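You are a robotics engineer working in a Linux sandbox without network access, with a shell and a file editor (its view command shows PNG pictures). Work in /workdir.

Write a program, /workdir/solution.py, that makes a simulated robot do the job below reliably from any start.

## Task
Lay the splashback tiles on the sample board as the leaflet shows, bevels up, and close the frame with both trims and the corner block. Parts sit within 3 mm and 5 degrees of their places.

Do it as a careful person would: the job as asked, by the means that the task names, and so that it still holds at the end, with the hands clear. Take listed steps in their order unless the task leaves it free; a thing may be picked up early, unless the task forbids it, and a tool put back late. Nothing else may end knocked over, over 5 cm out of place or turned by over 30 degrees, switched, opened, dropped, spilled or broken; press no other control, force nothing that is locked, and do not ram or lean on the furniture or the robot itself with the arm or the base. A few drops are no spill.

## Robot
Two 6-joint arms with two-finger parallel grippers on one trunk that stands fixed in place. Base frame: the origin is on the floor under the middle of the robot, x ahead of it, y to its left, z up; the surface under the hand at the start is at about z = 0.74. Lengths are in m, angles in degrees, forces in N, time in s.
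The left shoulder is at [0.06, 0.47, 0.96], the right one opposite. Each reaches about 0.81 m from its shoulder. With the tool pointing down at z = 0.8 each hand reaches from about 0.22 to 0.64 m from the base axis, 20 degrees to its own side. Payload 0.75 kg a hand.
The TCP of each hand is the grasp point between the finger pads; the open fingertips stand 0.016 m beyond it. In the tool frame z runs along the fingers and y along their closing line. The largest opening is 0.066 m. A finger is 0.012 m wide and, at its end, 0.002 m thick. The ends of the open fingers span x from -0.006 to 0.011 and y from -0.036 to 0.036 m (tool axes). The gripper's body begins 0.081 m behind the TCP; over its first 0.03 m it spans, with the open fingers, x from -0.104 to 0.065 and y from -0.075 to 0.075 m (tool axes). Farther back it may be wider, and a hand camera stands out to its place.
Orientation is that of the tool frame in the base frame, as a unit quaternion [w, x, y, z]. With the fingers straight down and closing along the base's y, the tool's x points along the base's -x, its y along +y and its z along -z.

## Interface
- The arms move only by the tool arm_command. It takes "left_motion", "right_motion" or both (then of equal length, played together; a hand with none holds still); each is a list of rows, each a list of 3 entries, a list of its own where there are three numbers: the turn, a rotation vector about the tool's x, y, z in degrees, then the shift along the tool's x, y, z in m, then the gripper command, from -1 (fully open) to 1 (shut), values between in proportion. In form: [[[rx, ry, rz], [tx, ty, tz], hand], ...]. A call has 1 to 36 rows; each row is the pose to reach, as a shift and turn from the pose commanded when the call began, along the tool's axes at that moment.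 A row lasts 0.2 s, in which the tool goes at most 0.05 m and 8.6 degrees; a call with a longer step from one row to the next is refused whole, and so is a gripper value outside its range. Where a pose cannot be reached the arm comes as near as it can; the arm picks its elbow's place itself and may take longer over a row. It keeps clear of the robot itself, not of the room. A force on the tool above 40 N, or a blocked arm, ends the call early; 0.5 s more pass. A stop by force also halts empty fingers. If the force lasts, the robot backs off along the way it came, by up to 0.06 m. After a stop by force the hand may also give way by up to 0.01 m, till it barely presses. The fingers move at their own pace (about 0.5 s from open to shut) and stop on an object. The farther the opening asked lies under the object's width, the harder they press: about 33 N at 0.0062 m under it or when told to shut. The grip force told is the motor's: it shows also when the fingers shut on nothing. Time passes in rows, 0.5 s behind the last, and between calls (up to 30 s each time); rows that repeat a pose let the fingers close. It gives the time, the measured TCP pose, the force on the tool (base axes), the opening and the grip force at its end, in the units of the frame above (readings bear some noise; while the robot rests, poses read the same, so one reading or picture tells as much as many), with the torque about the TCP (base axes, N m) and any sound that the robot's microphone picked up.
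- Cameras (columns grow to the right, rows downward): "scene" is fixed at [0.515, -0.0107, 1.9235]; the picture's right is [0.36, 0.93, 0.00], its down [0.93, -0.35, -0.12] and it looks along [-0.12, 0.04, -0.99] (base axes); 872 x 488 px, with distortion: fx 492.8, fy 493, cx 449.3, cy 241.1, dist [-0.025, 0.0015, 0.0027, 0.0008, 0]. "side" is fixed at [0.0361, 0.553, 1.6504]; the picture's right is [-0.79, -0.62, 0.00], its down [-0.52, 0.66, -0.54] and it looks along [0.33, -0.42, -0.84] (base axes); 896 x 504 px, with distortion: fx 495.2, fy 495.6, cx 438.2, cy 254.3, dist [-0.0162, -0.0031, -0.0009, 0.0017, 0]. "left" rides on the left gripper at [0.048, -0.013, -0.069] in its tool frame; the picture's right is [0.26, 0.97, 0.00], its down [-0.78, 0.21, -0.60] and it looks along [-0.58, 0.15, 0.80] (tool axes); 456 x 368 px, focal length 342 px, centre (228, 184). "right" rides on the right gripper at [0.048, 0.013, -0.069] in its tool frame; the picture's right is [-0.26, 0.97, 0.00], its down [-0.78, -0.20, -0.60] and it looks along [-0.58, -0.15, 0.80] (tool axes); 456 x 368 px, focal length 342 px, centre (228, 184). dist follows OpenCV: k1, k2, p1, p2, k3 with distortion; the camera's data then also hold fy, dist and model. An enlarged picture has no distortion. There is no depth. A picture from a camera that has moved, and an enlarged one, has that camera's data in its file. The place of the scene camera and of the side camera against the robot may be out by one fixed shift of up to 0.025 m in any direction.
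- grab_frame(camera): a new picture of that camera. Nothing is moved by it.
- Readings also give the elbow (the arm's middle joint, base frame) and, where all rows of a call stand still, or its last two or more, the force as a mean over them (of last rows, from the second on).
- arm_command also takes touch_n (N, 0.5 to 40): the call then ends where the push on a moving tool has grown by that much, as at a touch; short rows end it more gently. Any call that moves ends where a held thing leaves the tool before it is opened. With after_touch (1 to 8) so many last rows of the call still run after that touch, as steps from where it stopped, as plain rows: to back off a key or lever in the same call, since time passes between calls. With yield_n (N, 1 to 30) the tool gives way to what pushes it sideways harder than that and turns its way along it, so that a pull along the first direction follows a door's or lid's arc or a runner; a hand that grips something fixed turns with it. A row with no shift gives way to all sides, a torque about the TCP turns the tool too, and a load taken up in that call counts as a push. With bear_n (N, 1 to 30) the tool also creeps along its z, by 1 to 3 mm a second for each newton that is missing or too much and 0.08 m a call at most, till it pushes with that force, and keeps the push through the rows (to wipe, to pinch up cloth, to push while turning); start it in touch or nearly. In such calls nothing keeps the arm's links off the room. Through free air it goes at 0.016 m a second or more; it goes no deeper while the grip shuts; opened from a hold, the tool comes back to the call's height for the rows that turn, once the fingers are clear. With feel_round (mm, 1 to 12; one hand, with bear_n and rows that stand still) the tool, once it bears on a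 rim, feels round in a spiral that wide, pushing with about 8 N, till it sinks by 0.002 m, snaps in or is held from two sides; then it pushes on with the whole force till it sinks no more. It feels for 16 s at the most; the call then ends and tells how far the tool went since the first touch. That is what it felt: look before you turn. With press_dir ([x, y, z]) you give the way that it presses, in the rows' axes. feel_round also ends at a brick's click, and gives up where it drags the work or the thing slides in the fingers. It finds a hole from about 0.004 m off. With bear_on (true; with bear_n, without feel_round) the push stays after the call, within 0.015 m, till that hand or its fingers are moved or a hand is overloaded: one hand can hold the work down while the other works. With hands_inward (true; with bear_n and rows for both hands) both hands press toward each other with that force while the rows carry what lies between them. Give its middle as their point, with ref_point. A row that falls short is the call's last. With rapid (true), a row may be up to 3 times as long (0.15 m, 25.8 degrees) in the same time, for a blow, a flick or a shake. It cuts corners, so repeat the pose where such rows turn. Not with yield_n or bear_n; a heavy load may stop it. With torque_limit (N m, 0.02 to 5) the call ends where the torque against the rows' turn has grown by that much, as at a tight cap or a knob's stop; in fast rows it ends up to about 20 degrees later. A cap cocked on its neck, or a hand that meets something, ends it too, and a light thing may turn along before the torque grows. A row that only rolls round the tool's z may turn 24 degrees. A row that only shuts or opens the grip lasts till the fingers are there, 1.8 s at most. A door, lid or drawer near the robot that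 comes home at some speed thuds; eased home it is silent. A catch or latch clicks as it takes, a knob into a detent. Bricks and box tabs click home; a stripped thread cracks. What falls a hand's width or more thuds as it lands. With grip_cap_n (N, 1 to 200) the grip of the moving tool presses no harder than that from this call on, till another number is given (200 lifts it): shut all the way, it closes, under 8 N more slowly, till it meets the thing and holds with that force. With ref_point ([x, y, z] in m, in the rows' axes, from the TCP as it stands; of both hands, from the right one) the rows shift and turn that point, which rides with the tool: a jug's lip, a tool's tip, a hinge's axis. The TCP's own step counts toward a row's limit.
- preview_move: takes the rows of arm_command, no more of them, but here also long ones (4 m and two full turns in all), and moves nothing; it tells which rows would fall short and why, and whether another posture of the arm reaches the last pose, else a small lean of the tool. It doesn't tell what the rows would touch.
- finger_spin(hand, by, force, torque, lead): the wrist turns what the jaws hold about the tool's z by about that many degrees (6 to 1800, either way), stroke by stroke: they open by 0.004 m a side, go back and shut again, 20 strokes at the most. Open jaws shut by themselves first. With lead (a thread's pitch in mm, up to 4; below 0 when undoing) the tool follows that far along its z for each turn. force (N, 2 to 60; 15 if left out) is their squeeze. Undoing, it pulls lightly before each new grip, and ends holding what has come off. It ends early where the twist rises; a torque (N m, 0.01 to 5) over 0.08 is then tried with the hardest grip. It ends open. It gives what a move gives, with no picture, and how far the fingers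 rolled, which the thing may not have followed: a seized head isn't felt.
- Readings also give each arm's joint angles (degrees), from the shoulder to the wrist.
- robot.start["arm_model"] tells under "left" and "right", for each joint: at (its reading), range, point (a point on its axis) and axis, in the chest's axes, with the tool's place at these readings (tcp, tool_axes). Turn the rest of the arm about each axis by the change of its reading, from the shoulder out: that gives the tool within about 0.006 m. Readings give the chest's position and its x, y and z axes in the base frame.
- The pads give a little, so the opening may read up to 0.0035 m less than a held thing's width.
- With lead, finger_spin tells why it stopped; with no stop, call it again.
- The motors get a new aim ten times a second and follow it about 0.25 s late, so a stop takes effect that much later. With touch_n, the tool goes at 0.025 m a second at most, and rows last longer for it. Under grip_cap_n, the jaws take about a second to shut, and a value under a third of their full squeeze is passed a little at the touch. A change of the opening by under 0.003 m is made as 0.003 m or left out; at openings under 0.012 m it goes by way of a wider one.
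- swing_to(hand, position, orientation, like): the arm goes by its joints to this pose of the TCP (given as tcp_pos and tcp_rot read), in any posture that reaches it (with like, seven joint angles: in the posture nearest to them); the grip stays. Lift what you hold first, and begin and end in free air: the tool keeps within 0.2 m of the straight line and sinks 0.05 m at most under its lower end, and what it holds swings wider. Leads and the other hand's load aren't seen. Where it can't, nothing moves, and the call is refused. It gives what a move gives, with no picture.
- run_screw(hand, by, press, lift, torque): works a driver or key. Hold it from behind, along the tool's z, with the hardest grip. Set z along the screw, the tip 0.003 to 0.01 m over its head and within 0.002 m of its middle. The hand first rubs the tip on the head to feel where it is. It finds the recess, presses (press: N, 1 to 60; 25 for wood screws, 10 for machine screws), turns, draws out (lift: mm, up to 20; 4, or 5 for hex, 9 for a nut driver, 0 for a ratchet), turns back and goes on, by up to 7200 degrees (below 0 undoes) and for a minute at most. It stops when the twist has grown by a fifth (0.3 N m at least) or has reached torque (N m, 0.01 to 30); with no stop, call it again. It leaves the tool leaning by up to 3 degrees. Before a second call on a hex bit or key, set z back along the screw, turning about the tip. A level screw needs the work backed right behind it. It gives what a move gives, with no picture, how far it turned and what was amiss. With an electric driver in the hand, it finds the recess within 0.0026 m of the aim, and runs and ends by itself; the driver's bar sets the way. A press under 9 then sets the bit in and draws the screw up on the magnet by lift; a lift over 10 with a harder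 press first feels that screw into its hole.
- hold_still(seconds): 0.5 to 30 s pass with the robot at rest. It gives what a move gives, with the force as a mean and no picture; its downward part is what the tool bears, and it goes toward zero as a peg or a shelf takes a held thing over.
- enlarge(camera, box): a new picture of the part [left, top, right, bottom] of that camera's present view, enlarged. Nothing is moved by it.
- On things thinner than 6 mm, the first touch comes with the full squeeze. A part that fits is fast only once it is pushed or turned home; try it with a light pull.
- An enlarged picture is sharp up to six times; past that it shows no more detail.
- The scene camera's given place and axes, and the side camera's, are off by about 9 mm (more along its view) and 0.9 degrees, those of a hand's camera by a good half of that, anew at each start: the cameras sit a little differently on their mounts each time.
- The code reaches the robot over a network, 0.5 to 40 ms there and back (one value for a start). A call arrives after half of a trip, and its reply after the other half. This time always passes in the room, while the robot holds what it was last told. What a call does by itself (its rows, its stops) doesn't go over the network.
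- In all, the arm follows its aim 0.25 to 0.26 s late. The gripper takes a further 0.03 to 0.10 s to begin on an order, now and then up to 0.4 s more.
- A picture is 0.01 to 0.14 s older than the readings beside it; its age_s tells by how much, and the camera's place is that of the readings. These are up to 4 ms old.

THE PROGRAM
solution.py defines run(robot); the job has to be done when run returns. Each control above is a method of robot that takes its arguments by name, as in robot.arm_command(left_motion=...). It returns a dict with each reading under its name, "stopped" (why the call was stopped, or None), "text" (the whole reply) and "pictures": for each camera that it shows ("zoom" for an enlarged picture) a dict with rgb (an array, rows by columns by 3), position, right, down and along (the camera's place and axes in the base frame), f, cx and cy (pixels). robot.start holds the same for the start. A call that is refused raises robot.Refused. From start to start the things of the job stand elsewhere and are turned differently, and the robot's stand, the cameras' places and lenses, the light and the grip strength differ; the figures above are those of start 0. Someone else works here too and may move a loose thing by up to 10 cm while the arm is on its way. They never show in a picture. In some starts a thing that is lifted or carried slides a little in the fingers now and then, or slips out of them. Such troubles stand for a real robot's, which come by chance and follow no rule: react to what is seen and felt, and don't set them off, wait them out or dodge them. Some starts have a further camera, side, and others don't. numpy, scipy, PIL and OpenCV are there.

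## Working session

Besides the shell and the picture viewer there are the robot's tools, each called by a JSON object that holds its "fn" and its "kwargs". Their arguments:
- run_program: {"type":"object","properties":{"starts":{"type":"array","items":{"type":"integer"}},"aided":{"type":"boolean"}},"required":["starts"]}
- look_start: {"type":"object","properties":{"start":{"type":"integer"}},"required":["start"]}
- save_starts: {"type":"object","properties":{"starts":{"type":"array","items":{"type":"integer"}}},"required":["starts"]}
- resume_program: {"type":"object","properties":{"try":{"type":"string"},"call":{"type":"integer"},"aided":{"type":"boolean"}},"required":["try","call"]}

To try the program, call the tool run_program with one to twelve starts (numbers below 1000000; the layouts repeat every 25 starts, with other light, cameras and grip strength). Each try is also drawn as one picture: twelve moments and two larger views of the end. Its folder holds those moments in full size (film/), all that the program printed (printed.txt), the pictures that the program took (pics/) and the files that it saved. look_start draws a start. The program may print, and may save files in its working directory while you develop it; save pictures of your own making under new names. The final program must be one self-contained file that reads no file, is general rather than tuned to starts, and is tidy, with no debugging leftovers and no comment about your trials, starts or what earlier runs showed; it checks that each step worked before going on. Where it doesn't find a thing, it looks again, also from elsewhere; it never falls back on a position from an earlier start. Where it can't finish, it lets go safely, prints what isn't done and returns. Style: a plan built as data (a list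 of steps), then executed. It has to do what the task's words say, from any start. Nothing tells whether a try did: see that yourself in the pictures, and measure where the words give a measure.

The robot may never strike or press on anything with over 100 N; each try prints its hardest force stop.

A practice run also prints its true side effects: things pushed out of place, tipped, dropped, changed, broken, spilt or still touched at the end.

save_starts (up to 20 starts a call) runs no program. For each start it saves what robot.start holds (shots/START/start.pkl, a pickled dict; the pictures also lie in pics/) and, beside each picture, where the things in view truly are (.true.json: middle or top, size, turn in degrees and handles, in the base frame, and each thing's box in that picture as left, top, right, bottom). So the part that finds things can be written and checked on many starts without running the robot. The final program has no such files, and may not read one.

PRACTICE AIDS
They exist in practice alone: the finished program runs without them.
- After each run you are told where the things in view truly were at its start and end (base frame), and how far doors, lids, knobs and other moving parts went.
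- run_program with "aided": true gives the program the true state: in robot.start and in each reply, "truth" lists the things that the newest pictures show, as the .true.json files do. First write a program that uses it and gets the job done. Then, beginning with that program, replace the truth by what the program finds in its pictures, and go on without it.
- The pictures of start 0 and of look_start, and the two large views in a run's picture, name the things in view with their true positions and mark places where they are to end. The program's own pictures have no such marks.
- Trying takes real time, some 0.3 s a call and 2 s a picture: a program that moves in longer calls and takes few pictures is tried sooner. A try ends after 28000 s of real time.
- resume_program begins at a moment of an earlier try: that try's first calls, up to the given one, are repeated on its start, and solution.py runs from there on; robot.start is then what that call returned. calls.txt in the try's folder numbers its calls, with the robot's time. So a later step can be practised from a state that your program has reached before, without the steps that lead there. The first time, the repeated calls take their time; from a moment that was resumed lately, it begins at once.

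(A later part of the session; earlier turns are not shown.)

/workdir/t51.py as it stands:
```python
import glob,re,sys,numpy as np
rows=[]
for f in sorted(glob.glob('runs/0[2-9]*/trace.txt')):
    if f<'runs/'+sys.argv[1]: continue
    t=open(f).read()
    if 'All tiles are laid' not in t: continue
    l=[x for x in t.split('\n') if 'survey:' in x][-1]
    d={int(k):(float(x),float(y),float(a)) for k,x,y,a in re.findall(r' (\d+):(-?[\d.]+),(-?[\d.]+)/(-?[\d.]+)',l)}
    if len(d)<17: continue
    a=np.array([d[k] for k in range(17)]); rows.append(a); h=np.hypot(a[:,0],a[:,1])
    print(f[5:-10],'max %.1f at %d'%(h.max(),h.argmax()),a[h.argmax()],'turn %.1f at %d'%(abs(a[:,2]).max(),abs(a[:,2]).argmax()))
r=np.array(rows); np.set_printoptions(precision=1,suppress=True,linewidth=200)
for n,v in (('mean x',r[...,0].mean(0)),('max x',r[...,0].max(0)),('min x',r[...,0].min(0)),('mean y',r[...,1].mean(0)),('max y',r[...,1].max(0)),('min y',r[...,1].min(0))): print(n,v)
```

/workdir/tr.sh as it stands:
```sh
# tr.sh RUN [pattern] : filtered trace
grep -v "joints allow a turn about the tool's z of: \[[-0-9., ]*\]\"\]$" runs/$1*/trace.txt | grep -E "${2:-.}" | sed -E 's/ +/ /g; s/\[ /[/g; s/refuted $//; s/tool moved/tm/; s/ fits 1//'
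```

{"fn": "run_program", "kwargs": {"starts": [122,123,124,106,112,120,144,129]}}

```text
start 122: the program ran to its end; ended at 1433 s after 900 calls; force stops 0; side effects: none; picture: runs/033_start122/film.png
truly, at the start (base frame, m): black tile middle [0.364, 0.38, 0.745], turned -56.0 degrees; black tile middle [0.446, 0.201, 0.745], turned -90.0 degrees; black tile middle [0.403, -0.33, 0.745], turned -60.0 degrees; grey half tile middle [0.627, -0.252, 0.745], turned -171.0 degrees; grey tile middle [0.336, 0.174, 0.745], turned -105.0 degrees; grey tile middle [0.487, 0.305, 0.745], turned -164.0 degrees; grey half tile middle [0.688, -0.369, 0.745], turned -58.0 degrees; black tile middle [0.726, 0.242, 0.745], turned -19.0 degrees; green tile middle [0.445, -0.568, 0.745], turned -158.0 degrees; black tile middle [0.647, 0.45, 0.745], turned -91.0 degrees; grey half tile middle [0.403, -0.469, 0.745], turned -17.0 degrees; grey tile middle [0.491, 0.484, 0.745], turned -32.0 degrees; grey tile middle [0.598, 0.191, 0.745], turned 65.0 degrees; grey half tile middle [0.537, -0.316, 0.745], turned 29.0 degrees; short oak trim middle [0.609, -0.462, 0.747], turned -176.0 degrees; long oak trim middle [0.313, -0.067, 0.747], turned -89.0 degrees
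truly, at the end (base frame, m): black tile middle [0.59, 0.049, 0.757], turned 90.0 degrees; black tile middle [0.59, -0.148, 0.757], turned -90.0 degrees; black tile middle [0.59, -0.049, 0.757], turned -90.0 degrees; grey half tile middle [0.441, -0.173, 0.757], turned 180.0 degrees; grey tile middle [0.541, 0.0, 0.757], turned 90.0 degrees; grey tile middle [0.442, 0.0, 0.757], turned 91.0 degrees; grey half tile middle [0.441, 0.074, 0.757], turned -90.0 degrees; black tile middle [0.491, -0.149, 0.757], turned -90.0 degrees; green tile middle [0.492, -0.049, 0.757], turned -90.0 degrees; black tile middle [0.492, 0.049, 0.757], turned -90.0 degrees; grey half tile middle [0.54, -0.173, 0.757], turned 0.0 degrees; grey tile middle [0.541, -0.099, 0.757], turned 90.0 degrees; grey tile middle [0.442, -0.099, 0.757], turned 90.0 degrees; grey half tile middle [0.541, 0.074, 0.757], turned 180.0 degrees; short oak trim middle [0.515, -0.207, 0.759], turned -180.0 degrees; long oak trim middle [0.407, -0.05, 0.759], turned -90.0 degrees
[194 s, call 105] Trouble: the fingers do not get down beside the black tile.
[1432 s, call 900] All tiles are laid and the frame is closed.
cpu 146 s

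start 123: the program ran to its end; ended at 1288 s after 829 calls; force stops 0; side effects: none; picture: runs/033_start123/film.png
truly, at the start (base frame, m): black tile middle [0.283, 0.395, 0.745], turned -96.0 degrees; black tile middle [0.389, 0.208, 0.745], turned -69.0 degrees; black tile middle [0.305, -0.286, 0.745], turned -86.0 degrees; grey half tile middle [0.454, -0.269, 0.745], turned 125.0 degrees; grey tile middle [0.282, 0.18, 0.745], turned 48.0 degrees; grey tile middle [0.474, 0.347, 0.745], turned -77.0 degrees; grey half tile middle [0.68, -0.346, 0.745], turned -143.0 degrees; black tile middle [0.662, 0.233, 0.745], turned -151.0 degrees; green tile middle [0.309, -0.427, 0.745], turned -171.0 degrees; black tile middle [0.668, 0.357, 0.745], turned -59.0 degrees; grey half tile middle [0.526, -0.411, 0.745], turned 85.0 degrees; grey tile middle [0.369, 0.376, 0.745], turned -74.0 degrees; grey tile middle [0.514, 0.222, 0.745], turned 93.0 degrees; grey half tile middle [0.431, -0.354, 0.745], turned -4.0 degrees; short oak trim middle [0.542, -0.513, 0.747], turned 10.0 degrees; long oak trim middle [0.299, -0.057, 0.747], turned -94.0 degrees
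truly, at the end (base frame, m): black tile middle [0.441, 0.049, 0.757], turned -90.0 degrees; black tile middle [0.54, -0.148, 0.757], turned -90.0 degrees; black tile middle [0.54, -0.049, 0.757], turned 90.0 degrees; grey half tile middle [0.491, -0.174, 0.757], turned -180.0 degrees; grey tile middle [0.491, -0.099, 0.757], turned 90.0 degrees; grey tile middle [0.392, 0.001, 0.757], turned -90.0 degrees; grey half tile middle [0.391, 0.074, 0.757], turned -180.0 degrees; black tile middle [0.442, -0.149, 0.757], turned 91.0 degrees; green tile middle [0.442, -0.05, 0.757], turned -89.0 degrees; black tile middle [0.54, 0.049, 0.757], turned -90.0 degrees; grey half tile middle [0.49, 0.074, 0.757], turned 90.0 degrees; grey tile middle [0.392, -0.099, 0.757], turned 90.0 degrees; grey tile middle [0.491, 0.0, 0.757], turned 90.0 degrees; grey half tile middle [0.392, -0.173, 0.757], turned 0.0 degrees; short oak trim middle [0.465, -0.207, 0.759], turned 0.0 degrees; long oak trim middle [0.358, -0.05, 0.759], turned -90.0 degrees
[297 s, call 177] Trouble: the half tile has gone from under the hand.
[520 s, call 317] Trouble: the right arm was stopped: stopped in row 10 (right hand): the held thing left the tool; the commanded pose is now the measured one.
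[1121 s, call 705] Trouble: the right arm was stopped: stopped in row 5 (right hand): the held thing left the tool; the commanded pose is now the measured one.
[1288 s, call 829] All tiles are laid and the frame is closed.
cpu 174 s

start 124: the program ran to its end; ended at 1359 s after 884 calls; force stops 0; side effects: none; picture: runs/033_start124/film.png
truly, at the start (base frame, m): black tile middle [0.318, 0.474, 0.745], turned 96.0 degrees; black tile middle [0.401, 0.202, 0.745], turned -89.0 degrees; black tile middle [0.31, -0.211, 0.745], turned 98.0 degrees; grey half tile middle [0.405, -0.28, 0.745], turned -158.0 degrees; grey tile middle [0.294, 0.262, 0.745], turned 26.0 degrees; grey tile middle [0.482, 0.37, 0.745], turned -79.0 degrees; grey half tile middle [0.646, -0.396, 0.745], turned -149.0 degrees; black tile middle [0.724, 0.326, 0.745], turned -74.0 degrees; green tile middle [0.336, -0.506, 0.745], turned 109.0 degrees; black tile middle [0.614, 0.32, 0.745], turned -71.0 degrees; grey half tile middle [0.518, -0.3, 0.745], turned 132.0 degrees; grey tile middle [0.398, 0.413, 0.745], turned 82.0 degrees; grey tile middle [0.484, 0.227, 0.745], turned -70.0 degrees; grey half tile middle [0.459, -0.395, 0.745], turned 117.0 degrees; short oak trim middle [0.568, -0.48, 0.747], turned 166.0 degrees; long oak trim middle [0.285, 0.013, 0.747], turned 80.0 degrees
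truly, at the end (base frame, m): black tile middle [0.442, 0.049, 0.757], turned 90.0 degrees; black tile middle [0.54, -0.149, 0.757], turned -90.0 degrees; black tile middle [0.54, -0.049, 0.757], turned -90.0 degrees; grey half tile middle [0.392, -0.173, 0.757], turned 179.0 degrees; grey tile middle [0.392, -0.099, 0.757], turned 90.0 degrees; grey tile middle [0.491, -0.1, 0.757], turned 90.0 degrees; grey half tile middle [0.392, 0.074, 0.757], turned 180.0 degrees; black tile middle [0.442, -0.148, 0.757], turned -90.0 degrees; green tile middle [0.442, -0.049, 0.757], turned -90.0 degrees; black tile middle [0.54, 0.05, 0.757], turned -90.0 degrees; grey half tile middle [0.491, 0.074, 0.757], turned -90.0 degrees; grey tile middle [0.393, -0.001, 0.757], turned 90.0 degrees; grey tile middle [0.491, 0.0, 0.757], turned -90.0 degrees; grey half tile middle [0.491, -0.174, 0.757], turned 90.0 degrees; short oak trim middle [0.465, -0.207, 0.759], turned 180.0 degrees; long oak trim middle [0.358, -0.05, 0.759], turned 90.0 degrees
[632 s, call 388] Trouble: the left arm was stopped: stopped in row 6 (left hand): the held thing left the tool; the commanded pose is now the measured one.
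[1359 s, call 884] All tiles are laid and the frame is closed.
cpu 168 s

start 106: the program ran to its end; ended at 2043 s after 1252 calls; force stops 0; side effects: none; picture: runs/033_start106/film.png
truly, at the start (base frame, m): black tile middle [0.397, 0.467, 0.745], turned -79.0 degrees; black tile middle [0.498, 0.273, 0.745], turned -92.0 degrees; black tile middle [0.395, -0.232, 0.745], turned -81.0 degrees; grey half tile middle [0.475, -0.248, 0.745], turned -92.0 degrees; grey tile middle [0.405, 0.283, 0.745], turned 178.0 degrees; grey tile middle [0.575, 0.4, 0.745], turned -88.0 degrees; grey half tile middle [0.486, -0.419, 0.745], turned 99.0 degrees; black tile middle [0.728, 0.326, 0.745], turned -119.0 degrees; green tile middle [0.577, -0.351, 0.745], turned 66.0 degrees; black tile middle [0.77, 0.456, 0.745], turned 106.0 degrees; grey half tile middle [0.585, -0.542, 0.745], turned 167.0 degrees; grey tile middle [0.501, 0.531, 0.745], turned 41.0 degrees; grey tile middle [0.612, 0.234, 0.745], turned 84.0 degrees; grey half tile middle [0.547, -0.224, 0.745], turned -12.0 degrees; short oak trim middle [0.774, -0.335, 0.747], turned 154.0 degrees; long oak trim middle [0.374, 0.06, 0.747], turned -103.0 degrees
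truly, at the end (base frame, m): black tile middle [0.64, -0.098, 0.757], turned -90.0 degrees; black tile middle [0.64, 0.1, 0.757], turned -90.0 degrees; black tile middle [0.64, 0.001, 0.757], turned 90.0 degrees; grey half tile middle [0.491, 0.124, 0.757], turned -1.0 degrees; grey tile middle [0.492, -0.049, 0.757], turned -89.0 degrees; grey tile middle [0.591, 0.051, 0.757], turned -90.0 degrees; grey half tile middle [0.492, -0.123, 0.757], turned 91.0 degrees; black tile middle [0.541, 0.1, 0.757], turned 90.0 degrees; green tile middle [0.542, 0.0, 0.757], turned 90.0 degrees; black tile middle [0.542, -0.099, 0.757], turned 90.0 degrees; grey half tile middle [0.591, 0.125, 0.757], turned -90.0 degrees; grey tile middle [0.492, 0.05, 0.757], turned -89.0 degrees; grey tile middle [0.591, -0.049, 0.757], turned 90.0 degrees; grey half tile middle [0.591, -0.123, 0.757], turned 0.0 degrees; short oak trim middle [0.565, -0.156, 0.759], turned 180.0 degrees; long oak trim middle [0.458, 0.0, 0.759], turned -90.0 degrees
[934 s, call 563] Trouble: the left arm was stopped: stopped in row 15 (left hand): the held thing left the tool; the commanded pose is now the measured one.
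[2043 s, call 1252] All tiles are laid and the frame is closed.
cpu 229 s

start 112: the program ran to its end; ended at 1600 s after 949 calls; force stops 0; side effects: none; picture: runs/033_start112/film.png
truly, at the start (base frame, m): black tile middle [0.238, 0.506, 0.745], turned -61.0 degrees; black tile middle [0.353, 0.312, 0.745], turned -96.0 degrees; black tile middle [0.248, -0.191, 0.745], turned -131.0 degrees; grey half tile middle [0.346, -0.26, 0.745], turned 167.0 degrees; grey tile middle [0.238, 0.356, 0.745], turned 159.0 degrees; grey tile middle [0.445, 0.446, 0.745], turned 65.0 degrees; grey half tile middle [0.439, -0.338, 0.745], turned -124.0 degrees; black tile middle [0.535, 0.34, 0.745], turned -174.0 degrees; green tile middle [0.234, -0.335, 0.745], turned 95.0 degrees; black tile middle [0.695, 0.365, 0.745], turned 102.0 degrees; grey half tile middle [0.5, -0.461, 0.745], turned -10.0 degrees; grey tile middle [0.355, 0.469, 0.745], turned -85.0 degrees; grey tile middle [0.436, 0.281, 0.745], turned -89.0 degrees; grey half tile middle [0.43, -0.204, 0.745], turned 156.0 degrees; short oak trim middle [0.614, -0.299, 0.747], turned 69.0 degrees; long oak trim middle [0.225, 0.146, 0.747], turned -98.0 degrees
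truly, at the end (base frame, m): black tile middle [0.391, 0.149, 0.757], turned -90.0 degrees; black tile middle [0.49, 0.05, 0.757], turned -90.0 degrees; black tile middle [0.49, -0.049, 0.757], turned 90.0 degrees; grey half tile middle [0.342, -0.073, 0.757], turned 90.0 degrees; grey tile middle [0.342, 0.0, 0.757], turned -90.0 degrees; grey tile middle [0.441, 0.002, 0.757], turned -90.0 degrees; grey half tile middle [0.341, 0.174, 0.757], turned -90.0 degrees; black tile middle [0.49, 0.149, 0.757], turned 90.0 degrees; green tile middle [0.391, 0.051, 0.757], turned -90.0 degrees; black tile middle [0.392, -0.048, 0.757], turned 90.0 degrees; grey half tile middle [0.44, 0.174, 0.757], turned 0.0 degrees; grey tile middle [0.342, 0.1, 0.757], turned -90.0 degrees; grey tile middle [0.441, 0.1, 0.757], turned -90.0 degrees; grey half tile middle [0.441, -0.072, 0.757], turned 180.0 degrees; short oak trim middle [0.415, -0.107, 0.759], turned 180.0 degrees; long oak trim middle [0.308, 0.05, 0.759], turned -90.0 degrees
[154 s, call 81] Trouble: the black tile is not where it should be.
[546 s, call 340] Trouble: the grey tile is not held.
[547 s, call 341] While letting go: the left arm was stopped: stopped in row 1 (left hand): the held thing left the tool; the commanded pose is now the measured one.
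[1599 s, call 949] All tiles are laid and the frame is closed.
cpu 253 s

start 120: the program ran to its end; ended at 1389 s after 905 calls; force stops 1, the hardest at 50 N; side effects: none; picture: runs/033_start120/film.png
truly, at the start (base frame, m): black tile middle [0.287, 0.579, 0.745], turned -48.0 degrees; black tile middle [0.383, 0.446, 0.745], turned -103.0 degrees; black tile middle [0.296, -0.031, 0.745], turned -35.0 degrees; grey half tile middle [0.475, -0.354, 0.745], turned 20.0 degrees; grey tile middle [0.272, 0.454, 0.745], turned -86.0 degrees; grey tile middle [0.446, 0.615, 0.745], turned 22.0 degrees; grey half tile middle [0.405, -0.059, 0.745], turned -83.0 degrees; black tile middle [0.564, 0.511, 0.745], turned -87.0 degrees; green tile middle [0.304, -0.232, 0.745], turned 101.0 degrees; black tile middle [0.699, 0.657, 0.745], turned -161.0 degrees; grey half tile middle [0.383, -0.177, 0.745], turned -105.0 degrees; grey tile middle [0.658, 0.5, 0.745], turned 101.0 degrees; grey tile middle [0.485, 0.449, 0.745], turned -96.0 degrees; grey half tile middle [0.493, -0.035, 0.745], turned 69.0 degrees; short oak trim middle [0.578, -0.171, 0.747], turned -84.0 degrees; long oak trim middle [0.265, 0.235, 0.747], turned -90.0 degrees
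truly, at the end (base frame, m): black tile middle [0.442, 0.3, 0.757], turned -90.0 degrees; black tile middle [0.54, 0.101, 0.757], turned 90.0 degrees; black tile middle [0.54, 0.299, 0.757], turned -90.0 degrees; grey half tile middle [0.392, 0.324, 0.757], turned 90.0 degrees; grey tile middle [0.392, 0.251, 0.757], turned -90.0 degrees; grey tile middle [0.491, 0.251, 0.757], turned -90.0 degrees; grey half tile middle [0.491, 0.324, 0.757], turned -90.0 degrees; black tile middle [0.54, 0.2, 0.757], turned -90.0 degrees; green tile middle [0.442, 0.201, 0.757], turned -90.0 degrees; black tile middle [0.442, 0.103, 0.757], turned 90.0 degrees; grey half tile middle [0.393, 0.076, 0.757], turned 90.0 degrees; grey tile middle [0.392, 0.152, 0.757], turned 90.0 degrees; grey tile middle [0.491, 0.152, 0.757], turned -90.0 degrees; grey half tile middle [0.491, 0.078, 0.757], turned 90.0 degrees; short oak trim middle [0.465, 0.043, 0.759], turned 180.0 degrees; long oak trim middle [0.357, 0.2, 0.759], turned -90.0 degrees
[701 s, call 436] Trouble: the green tile cannot be set down as it is held.
[1159 s, call 733] Trouble: the right arm was stopped: stopped in row 1 (right hand): the force on the tool passed its limit at 50 N (the readings are from after the stop); the commanded pose is now the measured one.
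[1389 s, call 905] All tiles are laid and the frame is closed.
cpu 142 s

start 144: the program ran to its end; ended at 1459 s after 906 calls; force stops 0; side effects: none; picture: runs/033_start144/film.png
truly, at the start (base frame, m): black tile middle [0.36, 0.338, 0.745], turned 111.0 degrees; black tile middle [0.442, 0.214, 0.745], turned -79.0 degrees; black tile middle [0.335, -0.275, 0.745], turned -97.0 degrees; grey half tile middle [0.634, -0.317, 0.745], turned 106.0 degrees; grey tile middle [0.329, 0.208, 0.745], turned -85.0 degrees; grey tile middle [0.527, 0.363, 0.745], turned -103.0 degrees; grey half tile middle [0.644, -0.421, 0.745], turned -79.0 degrees; black tile middle [0.63, 0.197, 0.745], turned -86.0 degrees; green tile middle [0.429, -0.526, 0.745], turned -15.0 degrees; black tile middle [0.733, 0.372, 0.745], turned -96.0 degrees; grey half tile middle [0.358, -0.398, 0.745], turned -13.0 degrees; grey tile middle [0.472, 0.5, 0.745], turned 158.0 degrees; grey tile middle [0.538, 0.214, 0.745], turned -97.0 degrees; grey half tile middle [0.494, -0.343, 0.745], turned 136.0 degrees; short oak trim middle [0.531, -0.526, 0.747], turned -105.0 degrees; long oak trim middle [0.313, -0.027, 0.747], turned -91.0 degrees
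truly, at the end (base frame, m): black tile middle [0.59, 0.05, 0.757], turned -90.0 degrees; black tile middle [0.59, -0.149, 0.757], turned -90.0 degrees; black tile middle [0.59, -0.05, 0.757], turned 90.0 degrees; grey half tile middle [0.442, 0.074, 0.757], turned 90.0 degrees; grey tile middle [0.442, -0.1, 0.757], turned 89.0 degrees; grey tile middle [0.541, -0.099, 0.757], turned -90.0 degrees; grey half tile middle [0.442, -0.174, 0.757], turned -91.0 degrees; black tile middle [0.491, 0.049, 0.757], turned -90.0 degrees; green tile middle [0.492, -0.05, 0.757], turned 90.0 degrees; black tile middle [0.491, -0.148, 0.757], turned -90.0 degrees; grey half tile middle [0.541, -0.174, 0.757], turned 0.0 degrees; grey tile middle [0.442, 0.0, 0.757], turned 91.0 degrees; grey tile middle [0.541, 0.0, 0.757], turned -90.0 degrees; grey half tile middle [0.541, 0.074, 0.757], turned 90.0 degrees; short oak trim middle [0.515, -0.207, 0.759], turned 180.0 degrees; long oak trim middle [0.407, -0.05, 0.759], turned -90.0 degrees
[1458 s, call 906] All tiles are laid and the frame is closed.
cpu 218 s

start 129: the program ran to its end; ended at 1544 s after 915 calls; force stops 0; side effects: none; picture: runs/033_start129/film.png
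truly, at the start (base frame, m): black tile middle [0.612, 0.344, 0.745], turned -67.0 degrees; black tile middle [0.414, 0.066, 0.745], turned 88.0 degrees; black tile middle [0.469, -0.488, 0.745], turned 94.0 degrees; grey half tile middle [0.392, -0.394, 0.745], turned 26.0 degrees; grey tile middle [0.401, 0.184, 0.745], turned 23.0 degrees; grey tile middle [0.727, 0.237, 0.745], turned 160.0 degrees; grey half tile middle [0.68, -0.333, 0.745], turned -116.0 degrees; black tile middle [0.612, 0.091, 0.745], turned -80.0 degrees; green tile middle [0.44, -0.586, 0.745], turned -5.0 degrees; black tile middle [0.424, 0.349, 0.745], turned -174.0 degrees; grey half tile middle [0.594, -0.544, 0.745], turned -133.0 degrees; grey tile middle [0.387, 0.273, 0.745], turned -175.0 degrees; grey tile middle [0.53, 0.16, 0.745], turned -96.0 degrees; grey half tile middle [0.759, -0.549, 0.745], turned 14.0 degrees; short oak trim middle [0.621, -0.416, 0.747], turned -13.0 degrees; long oak trim middle [0.355, -0.112, 0.747], turned -93.0 degrees
truly, at the end (base frame, m): black tile middle [0.492, -0.051, 0.757], turned -90.0 degrees; black tile middle [0.59, -0.051, 0.757], turned 90.0 degrees; black tile middle [0.59, -0.149, 0.757], turned -90.0 degrees; grey half tile middle [0.441, -0.026, 0.757], turned 0.0 degrees; grey tile middle [0.541, -0.199, 0.757], turned 90.0 degrees; grey tile middle [0.442, -0.199, 0.757], turned 90.0 degrees; grey half tile middle [0.541, -0.026, 0.757], turned 0.0 degrees; black tile middle [0.491, -0.248, 0.757], turned -90.0 degrees; green tile middle [0.491, -0.149, 0.757], turned 90.0 degrees; black tile middle [0.59, -0.248, 0.757], turned -90.0 degrees; grey half tile middle [0.541, -0.273, 0.757], turned 180.0 degrees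; grey tile middle [0.441, -0.1, 0.757], turned -90.0 degrees; grey tile middle [0.541, -0.099, 0.757], turned -90.0 degrees; grey half tile middle [0.441, -0.273, 0.757], turned 180.0 degrees; short oak trim middle [0.515, -0.307, 0.759], turned -180.0 degrees; long oak trim middle [0.408, -0.15, 0.759], turned -90.0 degrees
[1544 s, call 915] All tiles are laid and the frame is closed.
cpu 176 s
```

```bash
cd /workdir; python3 t51.py 033 | head -8; bash tr.sh 033_start120 | awk '$2>=720 && $2<=740' | cut -c1-210; echo ====;  bash tr.sh 033_start120 | awk '$2>=424 && $2<=444' | cut -c1-230
```

```text
033_start106 max 2.4 at 5 [ 1.4  1.9 -0. ] turn 1.2 at 12
033_start112 max 2.1 at 6 [ 0.9  1.9 -0.1] turn 0.5 at 10
033_start120 max 2.2 at 9 [1.5 1.6 0.1] turn 0.2 at 4
033_start122 max 2.2 at 4 [1.6 1.5 0. ] turn 0.6 at 12
033_start123 max 2.3 at 4 [1.6 1.6 0.1] turn 1.0 at 7
033_start124 max 2.1 at 8 [ 1.9  0.9 -0. ] turn 0.4 at 6
033_start129 max 1.8 at 4 [ 1.2  1.3 -0. ] turn 0.6 at 9
033_start144 max 2.1 at 11 [1.6 1.3 0.5] turn 1.0 at 12
1116.5 724 survey: pics to #178; 17 parts, missing []; laid: 0:1.1,0.8/-0.0 1:1.0,0.5/-0.0 2:1.0,0.2/0.0 3:1.3,0.7/-0.0 4:1.4,1.3/-0.1 5:1.3,1.4/0.0 6:1.3,0.9/0.0 7:1.4,0.7/-0.1 8:1.8,1.0/-0.1 9:1.7,0.3/-0.1 10
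1116.5 724 PUSH right half tile shift [-0.8 8.7 0. ] tilt 25 cost 2.1 expect slot[1.2 0.7 0. ] max 1.2
1152.0 726 look#179 True share 0.97 of 365 tm [-1.1 0.5 0.8] [0. -0.2 0.2] 
1153.5 727 set_fingers: asked 0.0 width 0.0 force 25.6
1153.5 727 settle x0 [0.5 -0.1] -> [0.5 -0.1]
1155.0 728 glide: miss [2. 2.1 3.6] rot [0.5 -0.4 -0.3] F [-1.1 -0.7 3.4]
1155.7 729 descend: miss [1.1 1.4 -1. ] rot [0.2 -0.1 -0.4] F [-7. -7.4 3.7]
1156.8 730 glide: miss [1.9 -6.5 -1.1] rot [-0.6 0.4 -0.4] F [-11.7 -17.2 8.8]
1159.2 733 TEXT ['stopped in row 1 (right hand): the force on the tool passed its limit at 50 N (the readings are from after the stop); the commanded pose is now the measured one']
1159.2 733 !! trouble in push the right arm was stopped: stopped in row 1 (right hand): the force on the tool passed its limit at 50 N (the readings are from after the stop); the commanded pose is now the measu
1159.2 733 PRINT Trouble: the right arm was stopped: stopped in row 1 (right hand): the force on the tool passed its limit at 50 N (the readings are from after the stop); the commanded pose is now the measured 
1159.2 733 LET_GO 
1160.4 734 glide: miss [3. -3.7 -3. ] rot [-0.9 -0.1 0.2] F [3.4 4.5 -4.5]
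====
 676.7 426 survey: pics to #102; 17 parts, missing []; laid: 0:1.0,0.7/0.1 1:1.0,0.4/-0.0 2:0.9,0.0/-0.2 3:1.2,0.6/0.1 4:1.3,1.2/0.2 5:1.2,1.5/0.2 6:0.7,1.2/-0.1 7:1.4,0.7/-0.1
 676.7 426 DO ('lay', ['the green tile in row 3, place 2'])
 676.7 426 CARRY right green tile [316. -229. 740.] cost 5.5 tilt 43 off -13 spots 78
 685.7 428 look#103 True share 0.99 of 108 tm [-1.1 -0.3 0.5] [0.1 0. -0.1] green tile [58. 26.] [58. 26.] vs guess [-0.2 -0.2 -0. -0. -0. -0.1] b(-261.1 -582.0 0.0 | 0.0 -0.0 -79.6) 
 685.7 428 TAKE 
 688.5 431 settle x1 [-3.5 0.7] -> [0.5 -1.1]
 690.0 432 glide: miss [0.3 -0.2 0.4] rot [-0.2 0.4 -0. ] F [-3.2 -5.1 2.1]
 690.0 432 descend: miss [0.3 -0.2 0.4] rot [-0.2 0.4 -0. ] F [-3.2 -5.1 2.1]
 691.1 433 set_fingers: asked 40.1 width 48.3 force 27.6
 691.1 433 take: width 48.3 miss [0.3 -0.1 0.2] rot [-0.2 0.4 -0.1] F [-1.5 -3.4 5.8]
 691.1 433 PUT 
 700.8 436 look#104 True share 0.89 of 197 tm [0.4 -0.2 0.4] [-0. -0. -0.2] green tile [35. 13.] [38. 13.] vs guess [0.7 -0.4 1.9 0.3 -0. -0.3] b(-212.1 -152.6 37.4 | -0.3 -0.1 89.4) slot[-87.9 -3.7 25.8] max 88.4 
 700.8 436 !! trouble in put the green tile cannot be set down as it is held
 700.8 436 !! trouble in carry the green tile cannot be set down as it is held
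 700.8 436 PRINT Trouble: the green tile cannot be set down as it is held.
 700.8 436 LET_GO 
 701.8 437 glide: miss [0.4 -0.1 -1.4] rot [-0.1 -0.1 0. ] F [5. 7.8 -5.3]
 708.1 440 glide: miss [-0.2 1.2 1.3] rot [0.5 -0.1 0.3] F [-6.9 -5.2 6.1]
 710.1 441 set_fingers: asked 56.1 width 56.3 force 0.0
```

```bash
cd /workdir && bash tr.sh 033_start122 | awk '$2>=92 && $2<=122' | sed -E 's/pics to #[0-9]+; //' | cut -c1-200; echo ====;  bash tr.sh 033_start112 | awk '$2>=332 && $2<=345' | cut -c1-230;  wc -l v/simr.txt; grep -v " OK " v/simr.txt | cut -c1-250; grep " OK " v/simr.txt | grep troubles | cut -c1-250
```

```text
 172.2 92 glide: miss [1. 0.2 2.5] rot [0.1 -0.2 0.1] F [-12.6 -6.1 4.5]
 172.2 92 set_down: True
 173.3 93 set_fingers: asked 56.1 width 56.3 force 0.0
 183.9 98 survey: 17 parts, missing []; laid: 0:1.0,1.0/0.0
 183.9 98 PUSH right black tile shift [28.7 2.5 0. ] tilt 25 cost 0.3 expect slot[1.2 0.7 -0. ] max 1.2
 189.2 100 look#29 True share 0.96 of 623 tm [0.7 -0.4 -0.8] [0.1 -0. 0.1] 
 190.8 101 set_fingers: asked 0.0 width 0.0 force 22.5
 191.5 102 settle x1 [4. 0.4] -> [0.9 0.5]
 193.0 103 glide: miss [1.4 2.9 4.8] rot [0.7 -0.5 0.1] F [-1.5 -1.7 4.8]
 194.5 105 descend: miss [2.2 3.4 4.4] rot [0.7 -0.8 0.3] F [-7.6 -6.1 11.5]
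 194.5 105 !! trouble in push the fingers do not get down beside the black tile
 194.5 105 PRINT Trouble: the fingers do not get down beside the black tile.
 194.5 105 LET_GO 
 195.6 106 glide: miss [-0.1 -0.1 -0.3] rot [0.1 0.2 -0.3] F [1.8 0.5 -4.5]
 203.0 119 survey: 17 parts, missing []; laid: 0:1.1,1.1/-0.0
 203.0 119 CARRY right black tile [514.6 -113. 751.6] cost 2.1 tilt 37 off 0 spots 85
 212.5 121 look#39 True share 0.86 of 636 tm [-0.4 -0.4 -0.1] [-0. -0. -0.] black tile [58. 22.] [58. 26.] vs guess [-0. 0.2 -0. 0. 0. 0. ] b(-102.5 -193.0 11.6 | -0.0 -0.0 91.0) slot[21.8 54.9 -0. ] 
 212.5 121 TAKE 
====
 526.3 333 survey: pics to #97; 17 parts, missing []; laid: 0:0.4,0.2/-0.2 1:0.5,0.6/-0.1 2:0.6,0.3/-0.1 3:0.6,0.6/-0.2 4:0.5,1.1/0.1
 526.3 333 DO ('lay', ['the grey tile in row 2, place 3'])
 526.3 333 CARRY left grey tile [435.5 450.2 740. ] cost 0.9 tilt 12 off 0 spots 85
 534.6 335 look#98 True share 0.95 of 100 tm [-0.7 -0.8 0.2] [-0.1 0. -0. ] grey tile [57. 15.] [57. 19.] vs guess [0.5 0.7 -0. 0. -0. 0.1] b(-69.3 247.2 -0.0 | -0.0 -0.0 65.4) 
 534.6 335 TAKE 
 536.0 337 settle x0 [1.1 -0.5] -> [1.1 -0.5]
 537.6 338 glide: miss [1.3 0.5 -0.2] rot [0.1 -0.2 -0.1] F [-5.7 1. 2.2]
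 537.6 338 descend: miss [1.3 0.5 -0.2] rot [0.1 -0.2 -0.1] F [-5.7 1. 2.2]
 538.7 339 set_fingers: asked 40.1 width 48.3 force 24.8
 538.7 339 take: width 48.3 miss [1.5 0.1 -0.3] rot [-0.1 -0.2 0. ] F [-5.2 1.8 3.6]
 538.7 339 PUT 
 545.9 340 !! trouble in put the grey tile is not held
 545.9 340 !! trouble in carry the grey tile is not held
 545.9 340 PRINT Trouble: the grey tile is not held.
 545.9 340 LET_GO 
 546.7 341 TEXT ['stopped in row 1 (left hand): the held thing left the tool; the commanded pose is now the measured one']
 546.7 341 !! trouble in follow the left arm was stopped: stopped in row 1 (left hand): the held thing left the tool; the commanded pose is now the measured one
 546.7 341 !! trouble in glide the left arm was stopped: stopped in row 1 (left hand): the held thing left the tool; the commanded pose is now the measured one
 546.7 341 PRINT While letting go: the left arm was stopped: stopped in row 1 (left hand): the held thing left the tool; the commanded pose is now the measured one.
 547.6 342 glide: miss [0.2 -0.4 2.4] rot [-0.2 -0.1 -0.1] F [4.2 -4.1 -3.2]
100 v/simr.txt
482 FAIL t 68 {calls: 452, head: 27, carry: 18, maxcost: 4.3, push: 24, pushcost: 1.7, drag: 2, moved: 1}
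```

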